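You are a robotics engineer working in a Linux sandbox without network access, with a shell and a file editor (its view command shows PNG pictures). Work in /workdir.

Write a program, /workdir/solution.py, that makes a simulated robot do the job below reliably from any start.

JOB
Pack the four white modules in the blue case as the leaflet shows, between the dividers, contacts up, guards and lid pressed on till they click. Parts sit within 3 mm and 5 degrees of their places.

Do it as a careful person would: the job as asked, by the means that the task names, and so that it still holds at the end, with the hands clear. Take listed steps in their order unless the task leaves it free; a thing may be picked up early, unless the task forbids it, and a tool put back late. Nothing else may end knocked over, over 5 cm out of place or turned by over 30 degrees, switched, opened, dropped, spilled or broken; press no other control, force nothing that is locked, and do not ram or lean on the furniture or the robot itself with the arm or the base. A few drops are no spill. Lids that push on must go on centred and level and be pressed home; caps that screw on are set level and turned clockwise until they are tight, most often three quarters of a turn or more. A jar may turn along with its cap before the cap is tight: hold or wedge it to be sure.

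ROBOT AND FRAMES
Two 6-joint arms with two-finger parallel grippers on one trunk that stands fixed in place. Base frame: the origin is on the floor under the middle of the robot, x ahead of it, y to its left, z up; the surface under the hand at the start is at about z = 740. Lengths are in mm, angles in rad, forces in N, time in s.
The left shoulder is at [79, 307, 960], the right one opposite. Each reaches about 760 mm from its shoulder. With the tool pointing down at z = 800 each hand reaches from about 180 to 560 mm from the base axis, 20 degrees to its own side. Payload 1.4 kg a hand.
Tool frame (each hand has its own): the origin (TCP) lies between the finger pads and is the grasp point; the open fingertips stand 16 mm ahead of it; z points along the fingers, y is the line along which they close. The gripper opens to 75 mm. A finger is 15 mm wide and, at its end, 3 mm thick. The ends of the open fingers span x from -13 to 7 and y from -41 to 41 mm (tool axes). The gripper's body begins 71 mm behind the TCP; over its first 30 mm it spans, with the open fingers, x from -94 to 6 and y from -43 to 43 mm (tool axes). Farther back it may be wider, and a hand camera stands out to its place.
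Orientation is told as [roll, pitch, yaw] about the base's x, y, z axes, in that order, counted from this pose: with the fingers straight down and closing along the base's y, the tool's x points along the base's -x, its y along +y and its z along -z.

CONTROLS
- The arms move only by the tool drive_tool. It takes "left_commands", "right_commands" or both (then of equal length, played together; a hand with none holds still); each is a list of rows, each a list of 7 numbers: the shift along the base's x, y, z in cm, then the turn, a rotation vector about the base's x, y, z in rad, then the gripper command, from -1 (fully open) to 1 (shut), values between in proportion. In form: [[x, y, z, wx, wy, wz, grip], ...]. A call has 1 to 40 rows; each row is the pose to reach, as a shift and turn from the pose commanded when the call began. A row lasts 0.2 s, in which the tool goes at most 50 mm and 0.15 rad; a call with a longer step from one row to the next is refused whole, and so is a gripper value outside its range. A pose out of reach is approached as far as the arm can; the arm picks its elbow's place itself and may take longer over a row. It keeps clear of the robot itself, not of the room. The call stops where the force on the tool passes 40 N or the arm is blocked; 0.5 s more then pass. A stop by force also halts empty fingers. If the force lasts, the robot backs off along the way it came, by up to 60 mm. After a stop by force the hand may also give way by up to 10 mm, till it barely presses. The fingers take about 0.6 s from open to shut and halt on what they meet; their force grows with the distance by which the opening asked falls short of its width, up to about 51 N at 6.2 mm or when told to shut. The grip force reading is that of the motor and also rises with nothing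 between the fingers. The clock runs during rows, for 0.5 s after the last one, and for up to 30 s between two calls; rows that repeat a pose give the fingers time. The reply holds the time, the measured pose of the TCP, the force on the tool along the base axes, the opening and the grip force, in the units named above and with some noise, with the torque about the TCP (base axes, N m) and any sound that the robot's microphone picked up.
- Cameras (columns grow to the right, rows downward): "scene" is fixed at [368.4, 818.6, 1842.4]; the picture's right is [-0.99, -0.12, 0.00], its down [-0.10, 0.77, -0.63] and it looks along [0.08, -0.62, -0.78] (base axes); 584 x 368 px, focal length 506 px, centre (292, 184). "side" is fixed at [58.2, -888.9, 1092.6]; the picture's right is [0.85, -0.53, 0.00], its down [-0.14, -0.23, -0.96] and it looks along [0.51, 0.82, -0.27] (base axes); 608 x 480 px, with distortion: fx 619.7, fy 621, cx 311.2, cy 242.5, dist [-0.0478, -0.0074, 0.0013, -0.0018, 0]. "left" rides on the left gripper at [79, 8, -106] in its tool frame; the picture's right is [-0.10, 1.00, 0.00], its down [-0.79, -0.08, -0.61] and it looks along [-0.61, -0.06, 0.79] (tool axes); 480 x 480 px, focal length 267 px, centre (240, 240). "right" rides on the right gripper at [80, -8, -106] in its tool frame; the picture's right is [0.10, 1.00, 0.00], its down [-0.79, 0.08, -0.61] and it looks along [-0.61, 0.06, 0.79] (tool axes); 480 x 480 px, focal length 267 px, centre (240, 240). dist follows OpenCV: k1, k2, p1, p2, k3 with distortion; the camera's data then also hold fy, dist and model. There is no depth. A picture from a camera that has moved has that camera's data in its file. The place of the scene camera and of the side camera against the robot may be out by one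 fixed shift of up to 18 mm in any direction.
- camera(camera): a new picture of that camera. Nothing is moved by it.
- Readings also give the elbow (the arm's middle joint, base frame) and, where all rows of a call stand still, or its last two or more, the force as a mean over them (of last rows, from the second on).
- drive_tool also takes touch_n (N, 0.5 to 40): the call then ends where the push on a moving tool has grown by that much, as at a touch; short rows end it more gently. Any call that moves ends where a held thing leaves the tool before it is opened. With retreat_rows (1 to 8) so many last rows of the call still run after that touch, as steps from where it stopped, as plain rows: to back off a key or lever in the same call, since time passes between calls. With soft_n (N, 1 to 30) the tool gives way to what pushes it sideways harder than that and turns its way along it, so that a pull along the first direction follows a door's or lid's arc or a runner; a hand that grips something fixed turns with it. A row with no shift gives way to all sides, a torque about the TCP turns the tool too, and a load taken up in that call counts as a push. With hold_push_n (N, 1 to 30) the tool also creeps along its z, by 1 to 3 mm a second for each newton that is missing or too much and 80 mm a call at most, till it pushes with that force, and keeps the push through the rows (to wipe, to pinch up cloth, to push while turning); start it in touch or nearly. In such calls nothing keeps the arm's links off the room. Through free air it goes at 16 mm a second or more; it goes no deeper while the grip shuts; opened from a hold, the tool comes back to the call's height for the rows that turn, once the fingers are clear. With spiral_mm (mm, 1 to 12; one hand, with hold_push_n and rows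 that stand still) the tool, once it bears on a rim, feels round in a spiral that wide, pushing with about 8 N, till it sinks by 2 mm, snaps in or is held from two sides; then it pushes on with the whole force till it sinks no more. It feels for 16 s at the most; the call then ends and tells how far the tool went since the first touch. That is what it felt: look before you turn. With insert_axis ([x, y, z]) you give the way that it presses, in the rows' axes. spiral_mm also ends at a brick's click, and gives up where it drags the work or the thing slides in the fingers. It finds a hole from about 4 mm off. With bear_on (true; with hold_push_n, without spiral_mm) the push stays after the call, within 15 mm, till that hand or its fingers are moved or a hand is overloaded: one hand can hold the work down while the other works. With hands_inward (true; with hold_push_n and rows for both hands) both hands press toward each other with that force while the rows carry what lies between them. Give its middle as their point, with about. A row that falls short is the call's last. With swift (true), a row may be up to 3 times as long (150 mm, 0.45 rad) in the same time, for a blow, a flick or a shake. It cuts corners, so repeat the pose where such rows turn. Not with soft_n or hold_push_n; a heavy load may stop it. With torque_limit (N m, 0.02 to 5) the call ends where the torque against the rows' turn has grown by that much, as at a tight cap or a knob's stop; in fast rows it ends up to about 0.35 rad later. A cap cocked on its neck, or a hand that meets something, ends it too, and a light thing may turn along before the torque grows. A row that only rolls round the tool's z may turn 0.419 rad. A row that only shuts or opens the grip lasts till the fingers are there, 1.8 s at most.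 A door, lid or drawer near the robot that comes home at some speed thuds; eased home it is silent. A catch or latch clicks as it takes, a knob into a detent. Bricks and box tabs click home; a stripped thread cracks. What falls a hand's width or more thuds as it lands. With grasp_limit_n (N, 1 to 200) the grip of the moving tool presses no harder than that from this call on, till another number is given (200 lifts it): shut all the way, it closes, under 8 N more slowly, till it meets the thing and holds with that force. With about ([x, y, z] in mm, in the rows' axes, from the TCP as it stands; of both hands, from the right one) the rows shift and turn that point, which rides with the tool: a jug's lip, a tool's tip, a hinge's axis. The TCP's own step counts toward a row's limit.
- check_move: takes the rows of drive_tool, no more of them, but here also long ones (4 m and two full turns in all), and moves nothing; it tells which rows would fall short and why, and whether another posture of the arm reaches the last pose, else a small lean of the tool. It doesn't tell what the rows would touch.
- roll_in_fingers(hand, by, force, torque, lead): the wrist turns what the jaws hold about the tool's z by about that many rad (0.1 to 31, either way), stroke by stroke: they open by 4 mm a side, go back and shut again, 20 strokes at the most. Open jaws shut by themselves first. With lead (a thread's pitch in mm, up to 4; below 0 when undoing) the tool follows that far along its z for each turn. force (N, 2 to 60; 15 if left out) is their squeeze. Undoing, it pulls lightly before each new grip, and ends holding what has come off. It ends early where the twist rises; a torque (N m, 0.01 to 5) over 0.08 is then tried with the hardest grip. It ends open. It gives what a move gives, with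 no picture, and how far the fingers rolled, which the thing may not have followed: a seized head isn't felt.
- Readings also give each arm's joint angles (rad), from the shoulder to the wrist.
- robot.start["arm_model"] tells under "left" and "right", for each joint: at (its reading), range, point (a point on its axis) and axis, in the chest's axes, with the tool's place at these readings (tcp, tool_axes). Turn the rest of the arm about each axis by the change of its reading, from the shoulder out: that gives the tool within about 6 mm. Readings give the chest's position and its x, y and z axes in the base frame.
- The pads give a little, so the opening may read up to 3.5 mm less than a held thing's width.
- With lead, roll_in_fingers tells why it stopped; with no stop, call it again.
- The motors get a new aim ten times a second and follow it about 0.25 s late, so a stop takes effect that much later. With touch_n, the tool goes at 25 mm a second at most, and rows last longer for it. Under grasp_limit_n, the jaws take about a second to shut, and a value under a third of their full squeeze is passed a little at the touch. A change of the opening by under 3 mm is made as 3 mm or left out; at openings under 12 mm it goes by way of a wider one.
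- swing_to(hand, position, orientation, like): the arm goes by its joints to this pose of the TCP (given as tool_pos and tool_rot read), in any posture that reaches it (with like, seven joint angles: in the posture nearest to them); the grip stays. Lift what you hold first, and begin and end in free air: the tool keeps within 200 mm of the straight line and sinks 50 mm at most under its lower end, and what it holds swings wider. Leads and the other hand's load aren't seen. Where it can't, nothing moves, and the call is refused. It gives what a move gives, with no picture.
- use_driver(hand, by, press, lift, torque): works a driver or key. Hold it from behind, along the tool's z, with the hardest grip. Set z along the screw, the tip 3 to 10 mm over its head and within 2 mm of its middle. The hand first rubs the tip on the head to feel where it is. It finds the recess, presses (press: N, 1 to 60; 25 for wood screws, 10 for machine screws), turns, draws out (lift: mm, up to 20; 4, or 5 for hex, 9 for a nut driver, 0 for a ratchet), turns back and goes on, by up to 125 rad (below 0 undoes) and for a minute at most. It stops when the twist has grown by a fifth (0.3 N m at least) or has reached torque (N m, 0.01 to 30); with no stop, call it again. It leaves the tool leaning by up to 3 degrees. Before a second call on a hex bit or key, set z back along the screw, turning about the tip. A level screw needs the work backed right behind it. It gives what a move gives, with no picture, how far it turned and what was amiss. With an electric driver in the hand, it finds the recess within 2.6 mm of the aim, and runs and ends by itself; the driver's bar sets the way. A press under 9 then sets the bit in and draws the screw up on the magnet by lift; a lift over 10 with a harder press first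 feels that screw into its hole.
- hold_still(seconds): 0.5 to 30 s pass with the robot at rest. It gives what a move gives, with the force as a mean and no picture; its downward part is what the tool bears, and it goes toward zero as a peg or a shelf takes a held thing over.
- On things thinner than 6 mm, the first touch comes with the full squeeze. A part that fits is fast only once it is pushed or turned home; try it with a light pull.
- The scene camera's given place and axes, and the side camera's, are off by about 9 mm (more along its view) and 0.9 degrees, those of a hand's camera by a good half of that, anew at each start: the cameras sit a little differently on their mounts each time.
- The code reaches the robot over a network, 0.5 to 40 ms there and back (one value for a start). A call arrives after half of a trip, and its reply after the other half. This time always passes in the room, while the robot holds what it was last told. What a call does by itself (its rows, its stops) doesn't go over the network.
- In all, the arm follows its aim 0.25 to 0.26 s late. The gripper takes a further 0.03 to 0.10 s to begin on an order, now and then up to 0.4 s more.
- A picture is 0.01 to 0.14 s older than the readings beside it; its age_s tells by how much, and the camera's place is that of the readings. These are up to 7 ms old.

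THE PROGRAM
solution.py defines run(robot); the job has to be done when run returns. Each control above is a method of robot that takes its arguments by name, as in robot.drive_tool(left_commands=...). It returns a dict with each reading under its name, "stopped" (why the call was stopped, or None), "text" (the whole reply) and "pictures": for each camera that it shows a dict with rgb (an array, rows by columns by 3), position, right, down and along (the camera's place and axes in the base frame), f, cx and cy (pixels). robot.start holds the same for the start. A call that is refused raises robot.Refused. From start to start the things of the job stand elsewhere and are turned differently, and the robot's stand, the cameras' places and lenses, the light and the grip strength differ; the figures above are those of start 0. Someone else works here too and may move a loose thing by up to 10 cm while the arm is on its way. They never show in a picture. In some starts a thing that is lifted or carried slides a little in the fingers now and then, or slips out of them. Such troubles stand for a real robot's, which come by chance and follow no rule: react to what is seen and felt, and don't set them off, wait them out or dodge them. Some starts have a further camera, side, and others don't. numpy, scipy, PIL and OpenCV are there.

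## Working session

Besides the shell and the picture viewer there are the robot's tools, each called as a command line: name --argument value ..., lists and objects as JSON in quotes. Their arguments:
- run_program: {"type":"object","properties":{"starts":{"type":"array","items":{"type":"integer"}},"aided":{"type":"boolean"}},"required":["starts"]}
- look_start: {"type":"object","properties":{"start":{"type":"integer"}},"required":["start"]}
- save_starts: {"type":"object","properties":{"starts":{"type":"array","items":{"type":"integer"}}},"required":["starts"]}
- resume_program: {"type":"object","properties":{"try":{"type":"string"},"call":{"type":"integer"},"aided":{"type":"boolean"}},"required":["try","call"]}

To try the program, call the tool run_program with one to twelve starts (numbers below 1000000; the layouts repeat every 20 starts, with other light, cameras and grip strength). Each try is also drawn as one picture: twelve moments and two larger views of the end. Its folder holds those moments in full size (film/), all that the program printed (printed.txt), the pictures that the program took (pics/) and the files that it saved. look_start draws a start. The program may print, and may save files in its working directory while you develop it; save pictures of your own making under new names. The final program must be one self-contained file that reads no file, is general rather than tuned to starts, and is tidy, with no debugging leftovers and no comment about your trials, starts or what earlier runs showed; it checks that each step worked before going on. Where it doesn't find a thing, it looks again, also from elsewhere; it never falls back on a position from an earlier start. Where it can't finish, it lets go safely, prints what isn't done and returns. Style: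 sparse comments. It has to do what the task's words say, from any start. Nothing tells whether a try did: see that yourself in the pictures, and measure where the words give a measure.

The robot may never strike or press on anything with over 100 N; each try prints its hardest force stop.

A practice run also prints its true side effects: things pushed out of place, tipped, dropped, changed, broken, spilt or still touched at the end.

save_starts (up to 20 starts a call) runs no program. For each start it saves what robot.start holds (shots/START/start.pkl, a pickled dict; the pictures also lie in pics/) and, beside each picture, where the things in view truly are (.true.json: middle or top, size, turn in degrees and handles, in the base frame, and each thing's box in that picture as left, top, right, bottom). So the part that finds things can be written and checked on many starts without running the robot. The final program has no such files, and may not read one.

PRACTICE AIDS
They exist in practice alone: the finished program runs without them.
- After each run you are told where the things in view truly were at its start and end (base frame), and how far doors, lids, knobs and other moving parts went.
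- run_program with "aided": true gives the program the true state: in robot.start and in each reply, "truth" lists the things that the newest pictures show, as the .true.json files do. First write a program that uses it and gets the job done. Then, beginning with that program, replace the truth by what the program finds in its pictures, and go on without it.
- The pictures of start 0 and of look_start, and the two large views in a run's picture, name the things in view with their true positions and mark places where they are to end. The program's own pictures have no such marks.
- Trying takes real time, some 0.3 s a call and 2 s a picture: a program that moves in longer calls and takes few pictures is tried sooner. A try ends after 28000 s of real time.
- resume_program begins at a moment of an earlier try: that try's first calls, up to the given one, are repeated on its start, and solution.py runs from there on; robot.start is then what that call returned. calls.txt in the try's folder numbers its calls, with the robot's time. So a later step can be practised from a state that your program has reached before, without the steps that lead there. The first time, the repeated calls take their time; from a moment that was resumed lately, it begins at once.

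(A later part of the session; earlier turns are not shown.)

run_program --starts '[259,262,264,254,256,249,251,261,244]' --aided true

```text
start 259: the program ran to its end; ended at 1190 s after 793 calls; force stops 0; side effects: none; picture: runs/046_start259/film.png
truly, at the start (base frame, mm): transit case middle [540.0, -85.0, 764.0], turned -83.0 degrees; long divider middle [595.0, 180.0, 771.0], turned -90.0 degrees; long divider middle [640.0, 180.0, 771.0], turned -90.0 degrees; cross divider middle [550.0, 180.0, 771.0], turned -90.0 degrees; white module middle [420.0, -258.0, 772.0], turned -33.0 degrees; white module middle [497.0, -340.0, 772.0], turned -1.0 degrees; white module middle [479.0, -414.0, 772.0], turned -10.0 degrees; white module middle [529.0, -493.0, 772.0], turned 14.0 degrees; contact guard middle [385.0, -18.0, 746.0], turned 11.0 degrees; contact guard middle [412.0, 93.0, 746.0], turned 15.0 degrees; contact guard middle [407.0, 230.0, 746.0], turned 7.0 degrees; contact guard middle [461.0, 299.0, 746.0], turned 8.0 degrees; case lid middle [673.0, -381.0, 773.0], turned -80.0 degrees
truly, at the end (base frame, mm): transit case middle [372.0, -4.0, 764.0], turned -89.0 degrees; long divider middle [357.0, -4.0, 767.0], turned 91.0 degrees; long divider middle [386.0, -3.0, 767.0], turned 91.0 degrees; cross divider middle [372.0, -3.0, 767.0], turned -178.0 degrees; white module middle [340.0, -53.0, 776.0], turned 91.0 degrees; white module middle [338.0, 46.0, 776.0], turned 91.0 degrees; white module middle [407.0, -51.0, 776.0], turned 91.0 degrees; white module middle [403.0, 47.0, 776.0], turned 91.0 degrees; contact guard middle [407.0, -51.0, 805.0], turned -89.0 degrees; contact guard middle [340.0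, -53.0, 805.0], turned -89.0 degrees; contact guard middle [403.0, 47.0, 805.0], turned -89.0 degrees; contact guard middle [338.0, 46.0, 805.0], turned -89.0 degrees; case lid middle [372.0, -4.0, 812.0], turned -89.0 degrees
k 2
The case is packed and its lid has clicked.

start 262: the program ran to its end; ended at 1092 s after 727 calls; force stops 0; side effects: none; picture: runs/046_start262/film.png
truly, at the start (base frame, mm): transit case middle [594.0, -58.0, 764.0], turned -102.0 degrees; long divider middle [595.0, 230.0, 771.0], turned -90.0 degrees; long divider middle [640.0, 230.0, 771.0], turned -90.0 degrees; cross divider middle [550.0, 230.0, 771.0], turned -90.0 degrees; white module middle [392.0, -204.0, 772.0], turned 10.0 degrees; white module middle [483.0, -273.0, 772.0], turned 7.0 degrees; white module middle [483.0, -360.0, 772.0], turned -168.0 degrees; white module middle [373.0, -436.0, 772.0], turned -1.0 degrees; contact guard middle [466.0, 48.0, 746.0], turned 1.0 degrees; contact guard middle [368.0, 85.0, 746.0], turned 7.0 degrees; contact guard middle [431.0, 217.0, 746.0], turned -20.0 degrees; contact guard middle [419.0, 302.0, 746.0], turned 19.0 degrees; case lid middle [625.0, -330.0, 773.0], turned -92.0 degrees
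truly, at the end (base frame, mm): transit case middle [384.0, -12.0, 764.0], turned -89.0 degrees; long divider middle [399.0, -12.0, 767.0], turned 91.0 degrees; long divider middle [370.0, -12.0, 767.0], turned 91.0 degrees; cross divider middle [385.0, -12.0, 767.0], turned 179.0 degrees; white module middle [351.0, 39.0, 776.0], turned 90.0 degrees; white module middle [352.0, -60.0, 776.0], turned 91.0 degrees; white module middle [418.0, 37.0, 776.0], turned -90.0 degrees; white module middle [418.0, -62.0, 776.0], turned 90.0 degrees; contact guard middle [418.0, -62.0, 805.0], turned -90.0 degrees; contact guard middle [351.0, 39.0, 805.0], turned -90.0 degrees; contact guard middle [352.0, -60.0, 805.0], turned -89.0 degrees; contact guard middle [418.0, 37.0, 805.0], turned -90.0 degrees; case lid middle [384.0, -12.0, 812.0], turned -89.0 degrees
k 2
The case is packed and its lid has clicked.

start 264: the program ran to its end; ended at 1106 s after 724 calls; force stops 0; side effects: none; picture: runs/046_start264/film.png
truly, at the start (base frame, mm): transit case middle [572.0, -44.0, 764.0], turned -10.0 degrees; long divider middle [595.0, 230.0, 771.0], turned -90.0 degrees; long divider middle [640.0, 230.0, 771.0], turned -90.0 degrees; cross divider middle [550.0, 230.0, 771.0], turned -90.0 degrees; white module middle [492.0, -210.0, 772.0], turned 36.0 degrees; white module middle [465.0, -291.0, 772.0], turned -2.0 degrees; white module middle [483.0, -342.0, 772.0], turned 4.0 degrees; white module middle [537.0, -478.0, 772.0], turned -19.0 degrees; contact guard middle [387.0, 67.0, 746.0], turned 3.0 degrees; contact guard middle [402.0, 205.0, 746.0], turned -6.0 degrees; contact guard middle [404.0, 274.0, 746.0], turned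 21.0 degrees; contact guard middle [385.0, 348.0, 746.0], turned -28.0 degrees; case lid middle [612.0, -278.0, 773.0], turned -90.0 degrees
truly, at the end (base frame, mm): transit case middle [383.0, -6.0, 764.0], turned -90.0 degrees; long divider middle [368.0, -5.0, 767.0], turned 90.0 degrees; long divider middle [396.0, -5.0, 767.0], turned 90.0 degrees; cross divider middle [382.0, -5.0, 767.0], turned 0.0 degrees; white module middle [416.0, -54.0, 776.0], turned 90.0 degrees; white module middle [414.0, 44.0, 776.0], turned 90.0 degrees; white module middle [349.0, 45.0, 776.0], turned 90.0 degrees; white module middle [349.0, -54.0, 776.0], turned 90.0 degrees; contact guard middle [414.0, 44.0, 805.0], turned -90.0 degrees; contact guard middle [349.0, -54.0, 805.0], turned -90.0 degrees; contact guard middle [349.0, 45.0, 805.0], turned -90.0 degrees; contact guard middle [416.0, -54.0, 805.0], turned -90.0 degrees; case lid middle [383.0, -6.0, 812.0], turned 90.0 degrees
k 3
The case is packed and its lid has clicked.

start 254: the program ran to its end; ended at 1231 s after 792 calls; force stops 0; side effects: none; picture: runs/046_start254/film.png
truly, at the start (base frame, mm): transit case middle [560.0, -101.0, 764.0], turned -86.0 degrees; long divider middle [595.0, 180.0, 771.0], turned -90.0 degrees; long divider middle [640.0, 180.0, 771.0], turned -90.0 degrees; cross divider middle [550.0, 180.0, 771.0], turned -90.0 degrees; white module middle [383.0, -234.0, 772.0], turned 0.0 degrees; white module middle [478.0, -304.0, 772.0], turned -23.0 degrees; white module middle [381.0, -419.0, 772.0], turned 3.0 degrees; white module middle [410.0, -506.0, 772.0], turned 2.0 degrees; contact guard middle [400.0, -11.0, 746.0], turned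 9.0 degrees; contact guard middle [543.0, 65.0, 746.0], turned 4.0 degrees; contact guard middle [379.0, 114.0, 746.0], turned -26.0 degrees; contact guard middle [426.0, 238.0, 746.0], turned -176.0 degrees; case lid middle [633.0, -367.0, 773.0], turned -107.0 degrees
truly, at the end (base frame, mm): transit case middle [368.0, -7.0, 764.0], turned -89.0 degrees; long divider middle [354.0, -8.0, 767.0], turned 91.0 degrees; long divider middle [382.0, -6.0, 767.0], turned 91.0 degrees; cross divider middle [368.0, -7.0, 767.0], turned -179.0 degrees; white module middle [402.0, -55.0, 776.0], turned 91.0 degrees; white module middle [335.0, -56.0, 776.0], turned 91.0 degrees; white module middle [398.0, 43.0, 776.0], turned 91.0 degrees; white module middle [333.0, 43.0, 776.0], turned 91.0 degrees; contact guard middle [402.0, -55.0, 805.0], turned -89.0 degrees; contact guard middle [333.0, 43.0, 805.0], turned -89.0 degrees; contact guard middle [335.0, -56.0, 805.0], turned -89.0 degrees; contact guard middle [398.0, 43.0, 805.0], turned 91.0 degrees; case lid middle [368.0, -7.0, 812.0], turned -89.0 degrees
k 1
The case is packed and its lid has clicked.

start 256: the program ran to its end; ended at 1128 s after 724 calls; force stops 0; side effects: none; picture: runs/046_start256/film.png
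truly, at the start (base frame, mm): transit case middle [532.0, -99.0, 764.0], turned -90.0 degrees; long divider middle [595.0, 180.0, 771.0], turned -90.0 degrees; long divider middle [640.0, 180.0, 771.0], turned -90.0 degrees; cross divider middle [550.0, 180.0, 771.0], turned -90.0 degrees; white module middle [543.0, -248.0, 772.0], turned 3.0 degrees; white module middle [429.0, -293.0, 772.0], turned -8.0 degrees; white module middle [460.0, -396.0, 772.0], turned -6.0 degrees; white module middle [429.0, -485.0, 772.0], turned 124.0 degrees; contact guard middle [387.0, -2.0, 746.0], turned -29.0 degrees; contact guard middle [356.0, 134.0, 746.0], turned -38.0 degrees; contact guard middle [347.0, 209.0, 746.0], turned -2.0 degrees; contact guard middle [461.0, 195.0, 746.0], turned 35.0 degrees; case lid middle [700.0, -373.0, 773.0], turned -94.0 degrees
truly, at the end (base frame, mm): transit case middle [389.0, 2.0, 764.0], turned -89.0 degrees; long divider middle [374.0, 2.0, 767.0], turned 91.0 degrees; long divider middle [402.0, 3.0, 767.0], turned 91.0 degrees; cross divider middle [388.0, 2.0, 767.0], turned -178.0 degrees; white module middle [353.0, 51.0, 776.0], turned 91.0 degrees; white module middle [419.0, 52.0, 776.0], turned 91.0 degrees; white module middle [356.0, -49.0, 776.0], turned 91.0 degrees; white module middle [421.0, -47.0, 776.0], turned -89.0 degrees; contact guard middle [419.0, 52.0, 805.0], turned -88.0 degrees; contact guard middle [356.0, -49.0, 805.0], turned -88.0 degrees; contact guard middle [421.0, -47.0, 805.0], turned -89.0 degrees; contact guard middle [353.0, 51.0, 805.0], turned -89.0 degrees; case lid middle [389.0, 2.0, 812.0], turned -89.0 degrees
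k 1
The case is packed and its lid has clicked.

start 249: the program ran to its end; ended at 1222 s after 816 calls; force stops 0; side effects: none; picture: runs/046_start249/film.png
truly, at the start (base frame, mm): transit case middle [439.0, -264.0, 764.0], turned 165.0 degrees; long divider middle [545.0, 30.0, 771.0], turned -90.0 degrees; long divider middle [590.0, 30.0, 771.0], turned -90.0 degrees; cross divider middle [500.0, 30.0, 771.0], turned -90.0 degrees; white module middle [403.0, -403.0, 772.0], turned 14.0 degrees; white module middle [349.0, -491.0, 772.0], turned 7.0 degrees; white module middle [475.0, -476.0, 772.0], turned -19.0 degrees; white module middle [478.0, -586.0, 772.0], turned -75.0 degrees; contact guard middle [484.0, -85.0, 746.0], turned -15.0 degrees; contact guard middle [400.0, -133.0, 746.0], turned 37.0 degrees; contact guard middle [379.0, 29.0, 746.0], turned 21.0 degrees; contact guard middle [456.0, 142.0, 746.0], turned -10.0 degrees; case lid middle [658.0, -514.0, 773.0], turned -111.0 degrees
truly, at the end (base frame, mm): transit case middle [356.0, 0.0, 764.0], turned 84.0 degrees; long divider middle [342.0, 1.0, 767.0], turned -96.0 degrees; long divider middle [370.0, -2.0, 767.0], turned 84.0 degrees; cross divider middle [355.0, -1.0, 767.0], turned -6.0 degrees; white module middle [382.0, -53.0, 776.0], turned 84.0 degrees; white module middle [317.0, -46.0, 776.0], turned 84.0 degrees; white module middle [328.0, 51.0, 776.0], turned 84.0 degrees; white module middle [393.0, 45.0, 776.0], turned 84.0 degrees; contact guard middle [328.0, 51.0, 805.0], turned 84.0 degrees; contact guard middle [382.0, -53.0, 805.0], turned 84.0 degrees; contact guard middle [317.0, -46.0, 805.0], turned -96.0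 degrees; contact guard middle [393.0, 45.0, 805.0], turned -96.0 degrees; case lid middle [356.0, 0.0, 812.0], turned -96.0 degrees
k 1
The case is packed and its lid has clicked.

start 251: the program ran to its end; ended at 368 s after 204 calls; force stops 0; side effects: none; picture: runs/046_start251/film.png
truly, at the start (base frame, mm): transit case middle [465.0, -310.0, 764.0], turned -88.0 degrees; long divider middle [495.0, -20.0, 771.0], turned -90.0 degrees; long divider middle [540.0, -20.0, 771.0], turned -90.0 degrees; cross divider middle [450.0, -20.0, 771.0], turned -90.0 degrees; white module middle [271.0, -339.0, 772.0], turned 32.0 degrees; white module middle [435.0, -534.0, 772.0], turned 10.0 degrees; white module middle [294.0, -576.0, 772.0], turned 7.0 degrees; white module middle [328.0, -657.0, 772.0], turned -13.0 degrees; contact guard middle [341.0, -176.0, 746.0], turned -3.0 degrees; contact guard middle [318.0, -105.0, 746.0], turned 19.0 degrees; contact guard middle [303.0, 21.0, 746.0], turned -8.0 degrees; contact guard middle [304.0, 98.0, 746.0], turned -20.0 degrees; case lid middle [615.0, -581.0, 773.0], turned -111.0 degrees
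truly, at the end (base frame, mm): transit case middle [465.0, -310.0, 764.0], turned -88.0 degrees; long divider middle [495.0, -20.0, 771.0], turned -90.0 degrees; long divider middle [540.0, -20.0, 771.0], turned -90.0 degrees; cross divider middle [450.0, -20.0, 771.0], turned -90.0 degrees; white module middle [243.0, -455.0, 772.0], turned -40.0 degrees; white module middle [435.0, -534.0, 772.0], turned 10.0 degrees; white module middle [294.0, -576.0, 772.0], turned 7.0 degrees; white module middle [328.0, -657.0, 772.0], turned -13.0 degrees; contact guard middle [293.0, -241.0, 746.0], turned -11.0 degrees; contact guard middle [282.0, 183.0, 746.0], turned -29.0 degrees; contact guard middle [362.0, 258.0, 746.0], turned -8.0 degrees; contact guard middle [483.0, 254.0, 746.0], turned -7.0 degrees; case lid middle [615.0, -581.0, 773.0], turned -111.0 degrees
k 1
Stopped: the right arm did not get to its aim. Not packed: 2 x long divider, 1 x cross divider, 4 x module, 4 x guard, 1 x lid

start 261: the program ran to its end; ended at 1463 s after 1077 calls; force stops 0; side effects: none; picture: runs/046_start261/film.png
truly, at the start (base frame, mm): transit case middle [585.0, -105.0, 764.0], turned -152.0 degrees; long divider middle [595.0, 180.0, 771.0], turned -90.0 degrees; long divider middle [640.0, 180.0, 771.0], turned -90.0 degrees; cross divider middle [550.0, 180.0, 771.0], turned -90.0 degrees; white module middle [389.0, -211.0, 772.0], turned 7.0 degrees; white module middle [439.0, -289.0, 772.0], turned 3.0 degrees; white module middle [417.0, -394.0, 772.0], turned -6.0 degrees; white module middle [445.0, -466.0, 772.0], turned 26.0 degrees; contact guard middle [384.0, -20.0, 746.0], turned -27.0 degrees; contact guard middle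 [373.0, 119.0, 746.0], turned -115.0 degrees; contact guard middle [454.0, 205.0, 746.0], turned 10.0 degrees; contact guard middle [355.0, 236.0, 746.0], turned -11.0 degrees; case lid middle [602.0, -377.0, 773.0], turned -93.0 degrees
truly, at the end (base frame, mm): transit case middle [375.0, -19.0, 764.0], turned -92.0 degrees; long divider middle [389.0, -19.0, 767.0], turned 88.0 degrees; long divider middle [361.0, -18.0, 767.0], turned 88.0 degrees; cross divider middle [375.0, -18.0, 767.0], turned 177.0 degrees; white module middle [410.0, 30.0, 776.0], turned 88.0 degrees; white module middle [343.0, 32.0, 776.0], turned 88.0 degrees; white module middle [340.0, -65.0, 776.0], turned 88.0 degrees; white module middle [407.0, -69.0, 776.0], turned 88.0 degrees; contact guard middle [340.0, -65.0, 805.0], turned -92.0 degrees; contact guard middle [410.0, 30.0, 805.0], turned 88.0 degrees; contact guard middle [407.0, -69.0, 805.0], turned -92.0 degrees; contact guard middle [343.0, 32.0, 805.0], turned -92.0 degrees; case lid middle [375.0, -19.0, 812.0], turned -92.0 degrees
k 3
The case is packed and its lid has clicked.

start 244: the program ran to its end; ended at 1250 s after 829 calls; force stops 0; side effects: none; picture: runs/046_start244/film.png
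truly, at the start (base frame, mm): transit case middle [572.0, -44.0, 764.0], turned -10.0 degrees; long divider middle [595.0, 230.0, 771.0], turned -90.0 degrees; long divider middle [640.0, 230.0, 771.0], turned -90.0 degrees; cross divider middle [550.0, 230.0, 771.0], turned -90.0 degrees; white module middle [492.0, -210.0, 772.0], turned 36.0 degrees; white module middle [465.0, -291.0, 772.0], turned -2.0 degrees; white module middle [483.0, -342.0, 772.0], turned 4.0 degrees; white module middle [537.0, -478.0, 772.0], turned -19.0 degrees; contact guard middle [387.0, 67.0, 746.0], turned 3.0 degrees; contact guard middle [402.0, 205.0, 746.0], turned -6.0 degrees; contact guard middle [404.0, 274.0, 746.0], turned 21.0 degrees; contact guard middle [385.0, 348.0, 746.0], turned -28.0 degrees; case lid middle [612.0, -278.0, 773.0], turned -90.0 degrees
truly, at the end (base frame, mm): transit case middle [366.0, -4.0, 764.0], turned -90.0 degrees; long divider middle [351.0, -4.0, 767.0], turned 90.0 degrees; long divider middle [380.0, -4.0, 767.0], turned 90.0 degrees; cross divider middle [366.0, -4.0, 767.0], turned -180.0 degrees; white module middle [399.0, -53.0, 776.0], turned 90.0 degrees; white module middle [398.0, 47.0, 776.0], turned 90.0 degrees; white module middle [332.0, 47.0, 776.0], turned 90.0 degrees; white module middle [332.0, -54.0, 776.0], turned 89.0 degrees; contact guard middle [398.0, 47.0, 805.0], turned -91.0 degrees; contact guard middle [332.0, -54.0, 805.0], turned -90.0 degrees; contact guard middle [332.0, 47.0, 805.0], turned -90.0 degrees; contact guard middle [399.0, -53.0, 805.0], turned -91.0 degrees; case lid middle [366.0, -4.0, 812.0], turned 90.0 degrees
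k 2
The case is packed and its lid has clicked.
```

```bash
cd /workdir; for s in 259 262 264 254 256 249 261 244; do echo "== $s $(head -1 runs/046_start$s/printed.txt)"; grep "MISHAP\|DROPPED\|TURN\|STOPPED\|RAKE\|PACK lid\|SLIPPED\|in False" runs/046_start$s/notes.txt | cut -c1-140 | head -24; done; echo; cut -c1-170 runs/046_start251/notes.txt | grep -v "pick error\|stance"
```

```text
== 259 k 2
677 RAKE 6 [[ 665.49 -398.22   -1.42] [ 569.14 -425.65   -1.42] [ 472.79 -453.07   -1.42]] [ 0.55 -0.55  1.5 ]
681 MISHAP the lid is not where it was
685 PACK lid right [ 575.97 -362.88  739.89] [0.   0.   3.14]
721 in False [-0.6   0.8  34.03 -4.59  7.71 -5.9 ]
735 in False [-0.07  1.54 34.24 -0.12  7.21 -5.42]
752 in False [ 0.49  1.58 33.56 -6.36  7.34 -6.78]
== 262 k 2
665 RAKE 6 [[ 623.36 -335.26    1.52] [ 563.43 -319.82    1.52] [ 503.51 -304.39    1.52]] [-0.55 -0.55 -1.5 ]
675 PACK lid right [ 509.32 -309.67  740.  ] [0. 0. 0.]
== 264 k 3
125 in False [-2.2  -1.89 42.72 -5.39  7.92 -0.12]
138 in False [-2.49 -2.02 42.78 -4.42 10.    0.71]
462 MISHAP the guard is not where it was
640 RAKE 6 [[ 616.55 -274.63   -1.56] [ 556.55 -262.58   -1.56] [ 496.55 -250.54   -1.56]] [ 0.63 -0.63  1.48]
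653 RAKE 0 [[ 616.24 -273.31   -1.57] [ 556.24 -261.03   -1.57] [ 496.24 -248.75   -1.57]] [ 0.47 -0.47  1.52]
664 PACK lid right [ 507.6  -251.07  740.02] [0. 0. 0.]
== 254 k 1
81 MISHAP the case is not where it was
677 in False [ 0.49 -0.93  9.5  -8.65 -8.9  -3.54]
696 RAKE 6 [[ 622.35 -374.68    1.26] [ 558.12 -366.41    1.26] [ 493.9  -358.15    1.26]] [-0.47 -0.47 -1.52]
706 PACK lid right [ 502.79 -368.21  740.  ] [0. 0. 0.]
744 in False [  1.11  -0.03  34.77 -12.51  -6.04   2.83]
== 256 k 1
78 MISHAP the case is not where it was
646 RAKE 6 [[ 681.31 -395.59    1.46] [ 584.36 -397.78    1.46] [ 487.41 -399.97    1.46]] [-0.47 -0.47 -1.52]
657 PACK lid right [ 499.94 -406.04  739.97] [0. 0. 0.]
== 249 k 1
587 MISHAP the right arm did not get to its aim
695 MISHAP the guard is not where it was
738 RAKE 6 [[ 622.5  -545.8     1.16] [ 546.84 -500.41    1.16] [ 471.18 -455.01    1.16]] [-0.47 -0.47 -1.52]
748 PACK lid right [ 480.22 -467.1   740.08] [0. 0. 0.]
== 261 k 3
154 in False [ -2.21  -1.68  46.4  -10.08   3.    -2.43]
175 in False [ -0.65  -1.84  46.14 -19.6    0.87   0.07]
203 in False [ -3.84  -2.52  47.37 -21.23   8.49  -2.27]
236 in False [ -3.66  -4.04  47.68 -29.91   7.29  -1.93]
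264 in False [  7.28   0.69  35.22  -5.52 -90.02  -4.04]
294 in False [  5.    -0.19  37.13  -4.33 -77.64  -6.77]
294 MISHAP the long divider does not go in
327 in False [  4.33   0.27  36.74  -2.78 -83.12  -4.22]
342 in False [  2.09  -2.19  37.7   -4.07 -79.68  -1.32]
374 in False [  4.43   1.04  38.17  -2.75 -80.3   -6.1 ]
408 in False [-1.88 -2.76 46.9  -3.6   5.78 -2.86]
429 in False [ 0.68 -2.94 46.4  -6.15 -6.18  2.61]
457 in False [ -2.55  -1.33  47.77 -10.15   8.91  -0.48]
457 MISHAP the long divider does not go in
996 RAKE 6 [[ 611.85 -365.71    1.54] [ 551.87 -376.57    1.54] [ 491.89 -387.43    1.54]] [-0.63 -0.63 -1.48]
1008 RAKE 0 [[ 613.68 -366.27    1.55] [ 553.7  -364.76    1.55] [ 493.71 -363.25    1.55]] [-0.47 -0.47 -1.52]
1018 PACK lid right [ 504.83 -362.05  740.  ] [0. 0. 0.]
== 244 k 2
448 STOPPED stopped in row 12 (right hand): the held thing left the tool; the commanded pose is now the measured one
448 MISHAP the right arm did not get to its aim
448 DROPPED module [ 470.4  -289.87  826.54]
513 STOPPED stopped in row 7 (right hand): the held thing left the tool; the commanded pose is now the measured one
513 MISHAP the right arm did not get to its aim
513 DROPPED module [ 486.77 -341.26  792.03]
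750 RAKE 6 [[ 616.17 -275.64   -1.56] [ 556.17 -263.49   -1.56] [ 496.17 -251.35   -1.56]] [ 0.55 -0.55  1.5 ]
760 PACK lid right [ 504.24 -251.29  740.03] [0. 0. 0.]

28 SLIDE right [[ 474.57 -301.25   -1.51] [ 329.79 -198.13   -1.54] [ 345.     -5.     -1.57]] [module guard guard guard guard]
28 ASIDE module right [ 281.1  -333.95] [ 254. -450.] [0. 0. 0.]
48 SLIDE right [[ 473.45 -300.88   -1.51] [ 329.22 -197.94   -1.54] [ 345.     -5.     -1.57]] [guard guard guard guard]
48 ASIDE guard left [303.97  27.22] [354. 270.] [0. 0. 0.]
72 SLIDE right [[ 472.74 -296.59   -1.5 ] [ 328.87 -195.8    -1.54] [ 345.     -5.     -1.57]] [guard guard guard]
72 ASIDE guard left [298.97 107.49] [474. 270.] [0. 0. 0.]
93 SLIDE right [[ 472.63 -295.76   -1.5 ] [ 328.82 -195.38   -1.53] [ 345.     -5.     -1.57]] [guard guard]
93 ASIDE guard left [318.44 -96.46] [274. 190.] [0. 0. 0.]
117 SLIDE right [[ 472.29 -294.25   -1.49] [ 328.64 -194.62   -1.53] [ 345.     -5.     -1.57]] [guard]
117 ASIDE guard right [ 342.85 -164.92] [ 474. -630.] [ 0.   -0.28  0.  ]
119   miss 119 r gu0/81 
121 MISHAP the guard is not where it was
123 SLIDE right [[ 471.85 -294.25   -1.5 ] [ 328.42 -194.63   -1.53] [ 345.     -5.     -1.57]] [guard]
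123 ASIDE guard right [ 297.45 -232.31] [ 474. -630.] [ 0.   -0.28  0.  ]
128 TEXT right hand out of reach, approached as far as the arm can: row 4 (row 4: the arm would meet the robot's body; short by 8.0 mm and 0.0 rad)
128 MISHAP the right arm did not get to its aim
132 SLIDE right [[ 471.84 -294.26   -1.5 ] [ 328.42 -194.63   -1.53] [ 345.     -5.     -1.57]] [guard]
132 ASIDE guard right [ 297.28 -231.64] [ 474. -610.] [ 0.   -0.28  0.  ]
137 TEXT right hand out of reach, approached as far as the arm can: row 4 (row 4: the arm would meet the robot's body; short by 7.0 mm and 0.0 rad)
137 MISHAP the right arm did not get to its aim
141 SLIDE right [[ 471.83 -294.32   -1.5 ] [ 328.41 -194.66   -1.53] [ 345.     -5.     -1.57]] [guard]
141 ASIDE guard right [ 297.19 -231.63] [ 474. -610.] [ 0.   -0.28  0.  ]
146 TEXT right hand out of reach, approached as far as the arm can: row 4 (row 4: the arm would meet the robot's body; short by 7.0 mm and 0.0 rad)
146 MISHAP the right arm did not get to its aim
150 SLIDE right [[ 471.83 -294.36   -1.5 ] [ 328.42 -194.68   -1.53] [ 345.     -5.     -1.57]] [guard]
150 ASIDE guard right [ 297.15 -231.64] [ 474. -610.] [ 0.   -0.28  0.  ]
155 TEXT right hand out of reach, approached as far as the arm can: row 4 (row 4: the arm would meet the robot's body; short by 7.0 mm and 0.0 rad)
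155 MISHAP the right arm did not get to its aim
159 SLIDE right [[ 471.84 -294.38   -1.5 ] [ 328.42 -194.69   -1.53] [ 345.     -5.     -1.57]] [guard]
159 ASIDE guard right [ 297.09 -231.59] [ 474. -610.] [ 0.   -0.28  0.  ]
164 TEXT right hand out of reach, approached as far as the arm can: row 4 (row 4: the arm would meet the robot's body; short by 8.0 mm and 0.0 rad)
164 MISHAP the right arm did not get to its aim
168 SLIDE right [[ 471.81 -294.43   -1.5 ] [ 328.41 -194.71   -1.53] [ 345.     -5.     -1.57]] [guard]
168 ASIDE guard right [ 297.03 -231.63] [ 474. -610.] [ 0.   -0.28  0.  ]
173 TEXT right hand out of reach, approached as far as the arm can: row 4 (row 4: the arm would meet the robot's body; short by 6.0 mm and 0.0 rad)
173 MISHAP the right arm did not get to its aim
177 SLIDE right [[ 471.8  -294.44   -1.5 ] [ 328.4  -194.72   -1.53] [ 345.     -5.     -1.57]] [guard]
177 ASIDE guard right [ 297.02 -231.61] [ 474. -610.] [ 0.   -0.28  0.  ]
182 TEXT right hand out of reach, approached as far as the arm can: row 4 (row 4: the arm would meet the robot's body; short by 7.0 mm and 0.0 rad)
182 MISHAP the right arm did not get to its aim
186 SLIDE right [[ 471.77 -294.46   -1.5 ] [ 328.38 -194.73   -1.53] [ 345.     -5.     -1.57]] [guard]
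186 ASIDE guard right [ 296.97 -231.63] [ 474. -610.] [ 0.   -0.28  0.  ]
191 TEXT right hand out of reach, approached as far as the arm can: row 4 (row 4: the arm would meet the robot's body; short by 6.0 mm and 0.0 rad)
191 MISHAP the right arm did not get to its aim
195 SLIDE right [[ 471.78 -294.48   -1.5 ] [ 328.39 -194.74   -1.53] [ 345.     -5.     -1.57]] [guard]
195 ASIDE guard right [ 296.95 -231.61] [ 474. -610.] [ 0.   -0.28  0.  ]
200 TEXT right hand out of reach, approached as far as the arm can: row 4 (row 4: the arm would meet the robot's body; short by 6.0 mm and 0.0 rad)
200 MISHAP the right arm did not get to its aim
204 real 485.04 cpu 45.57
```

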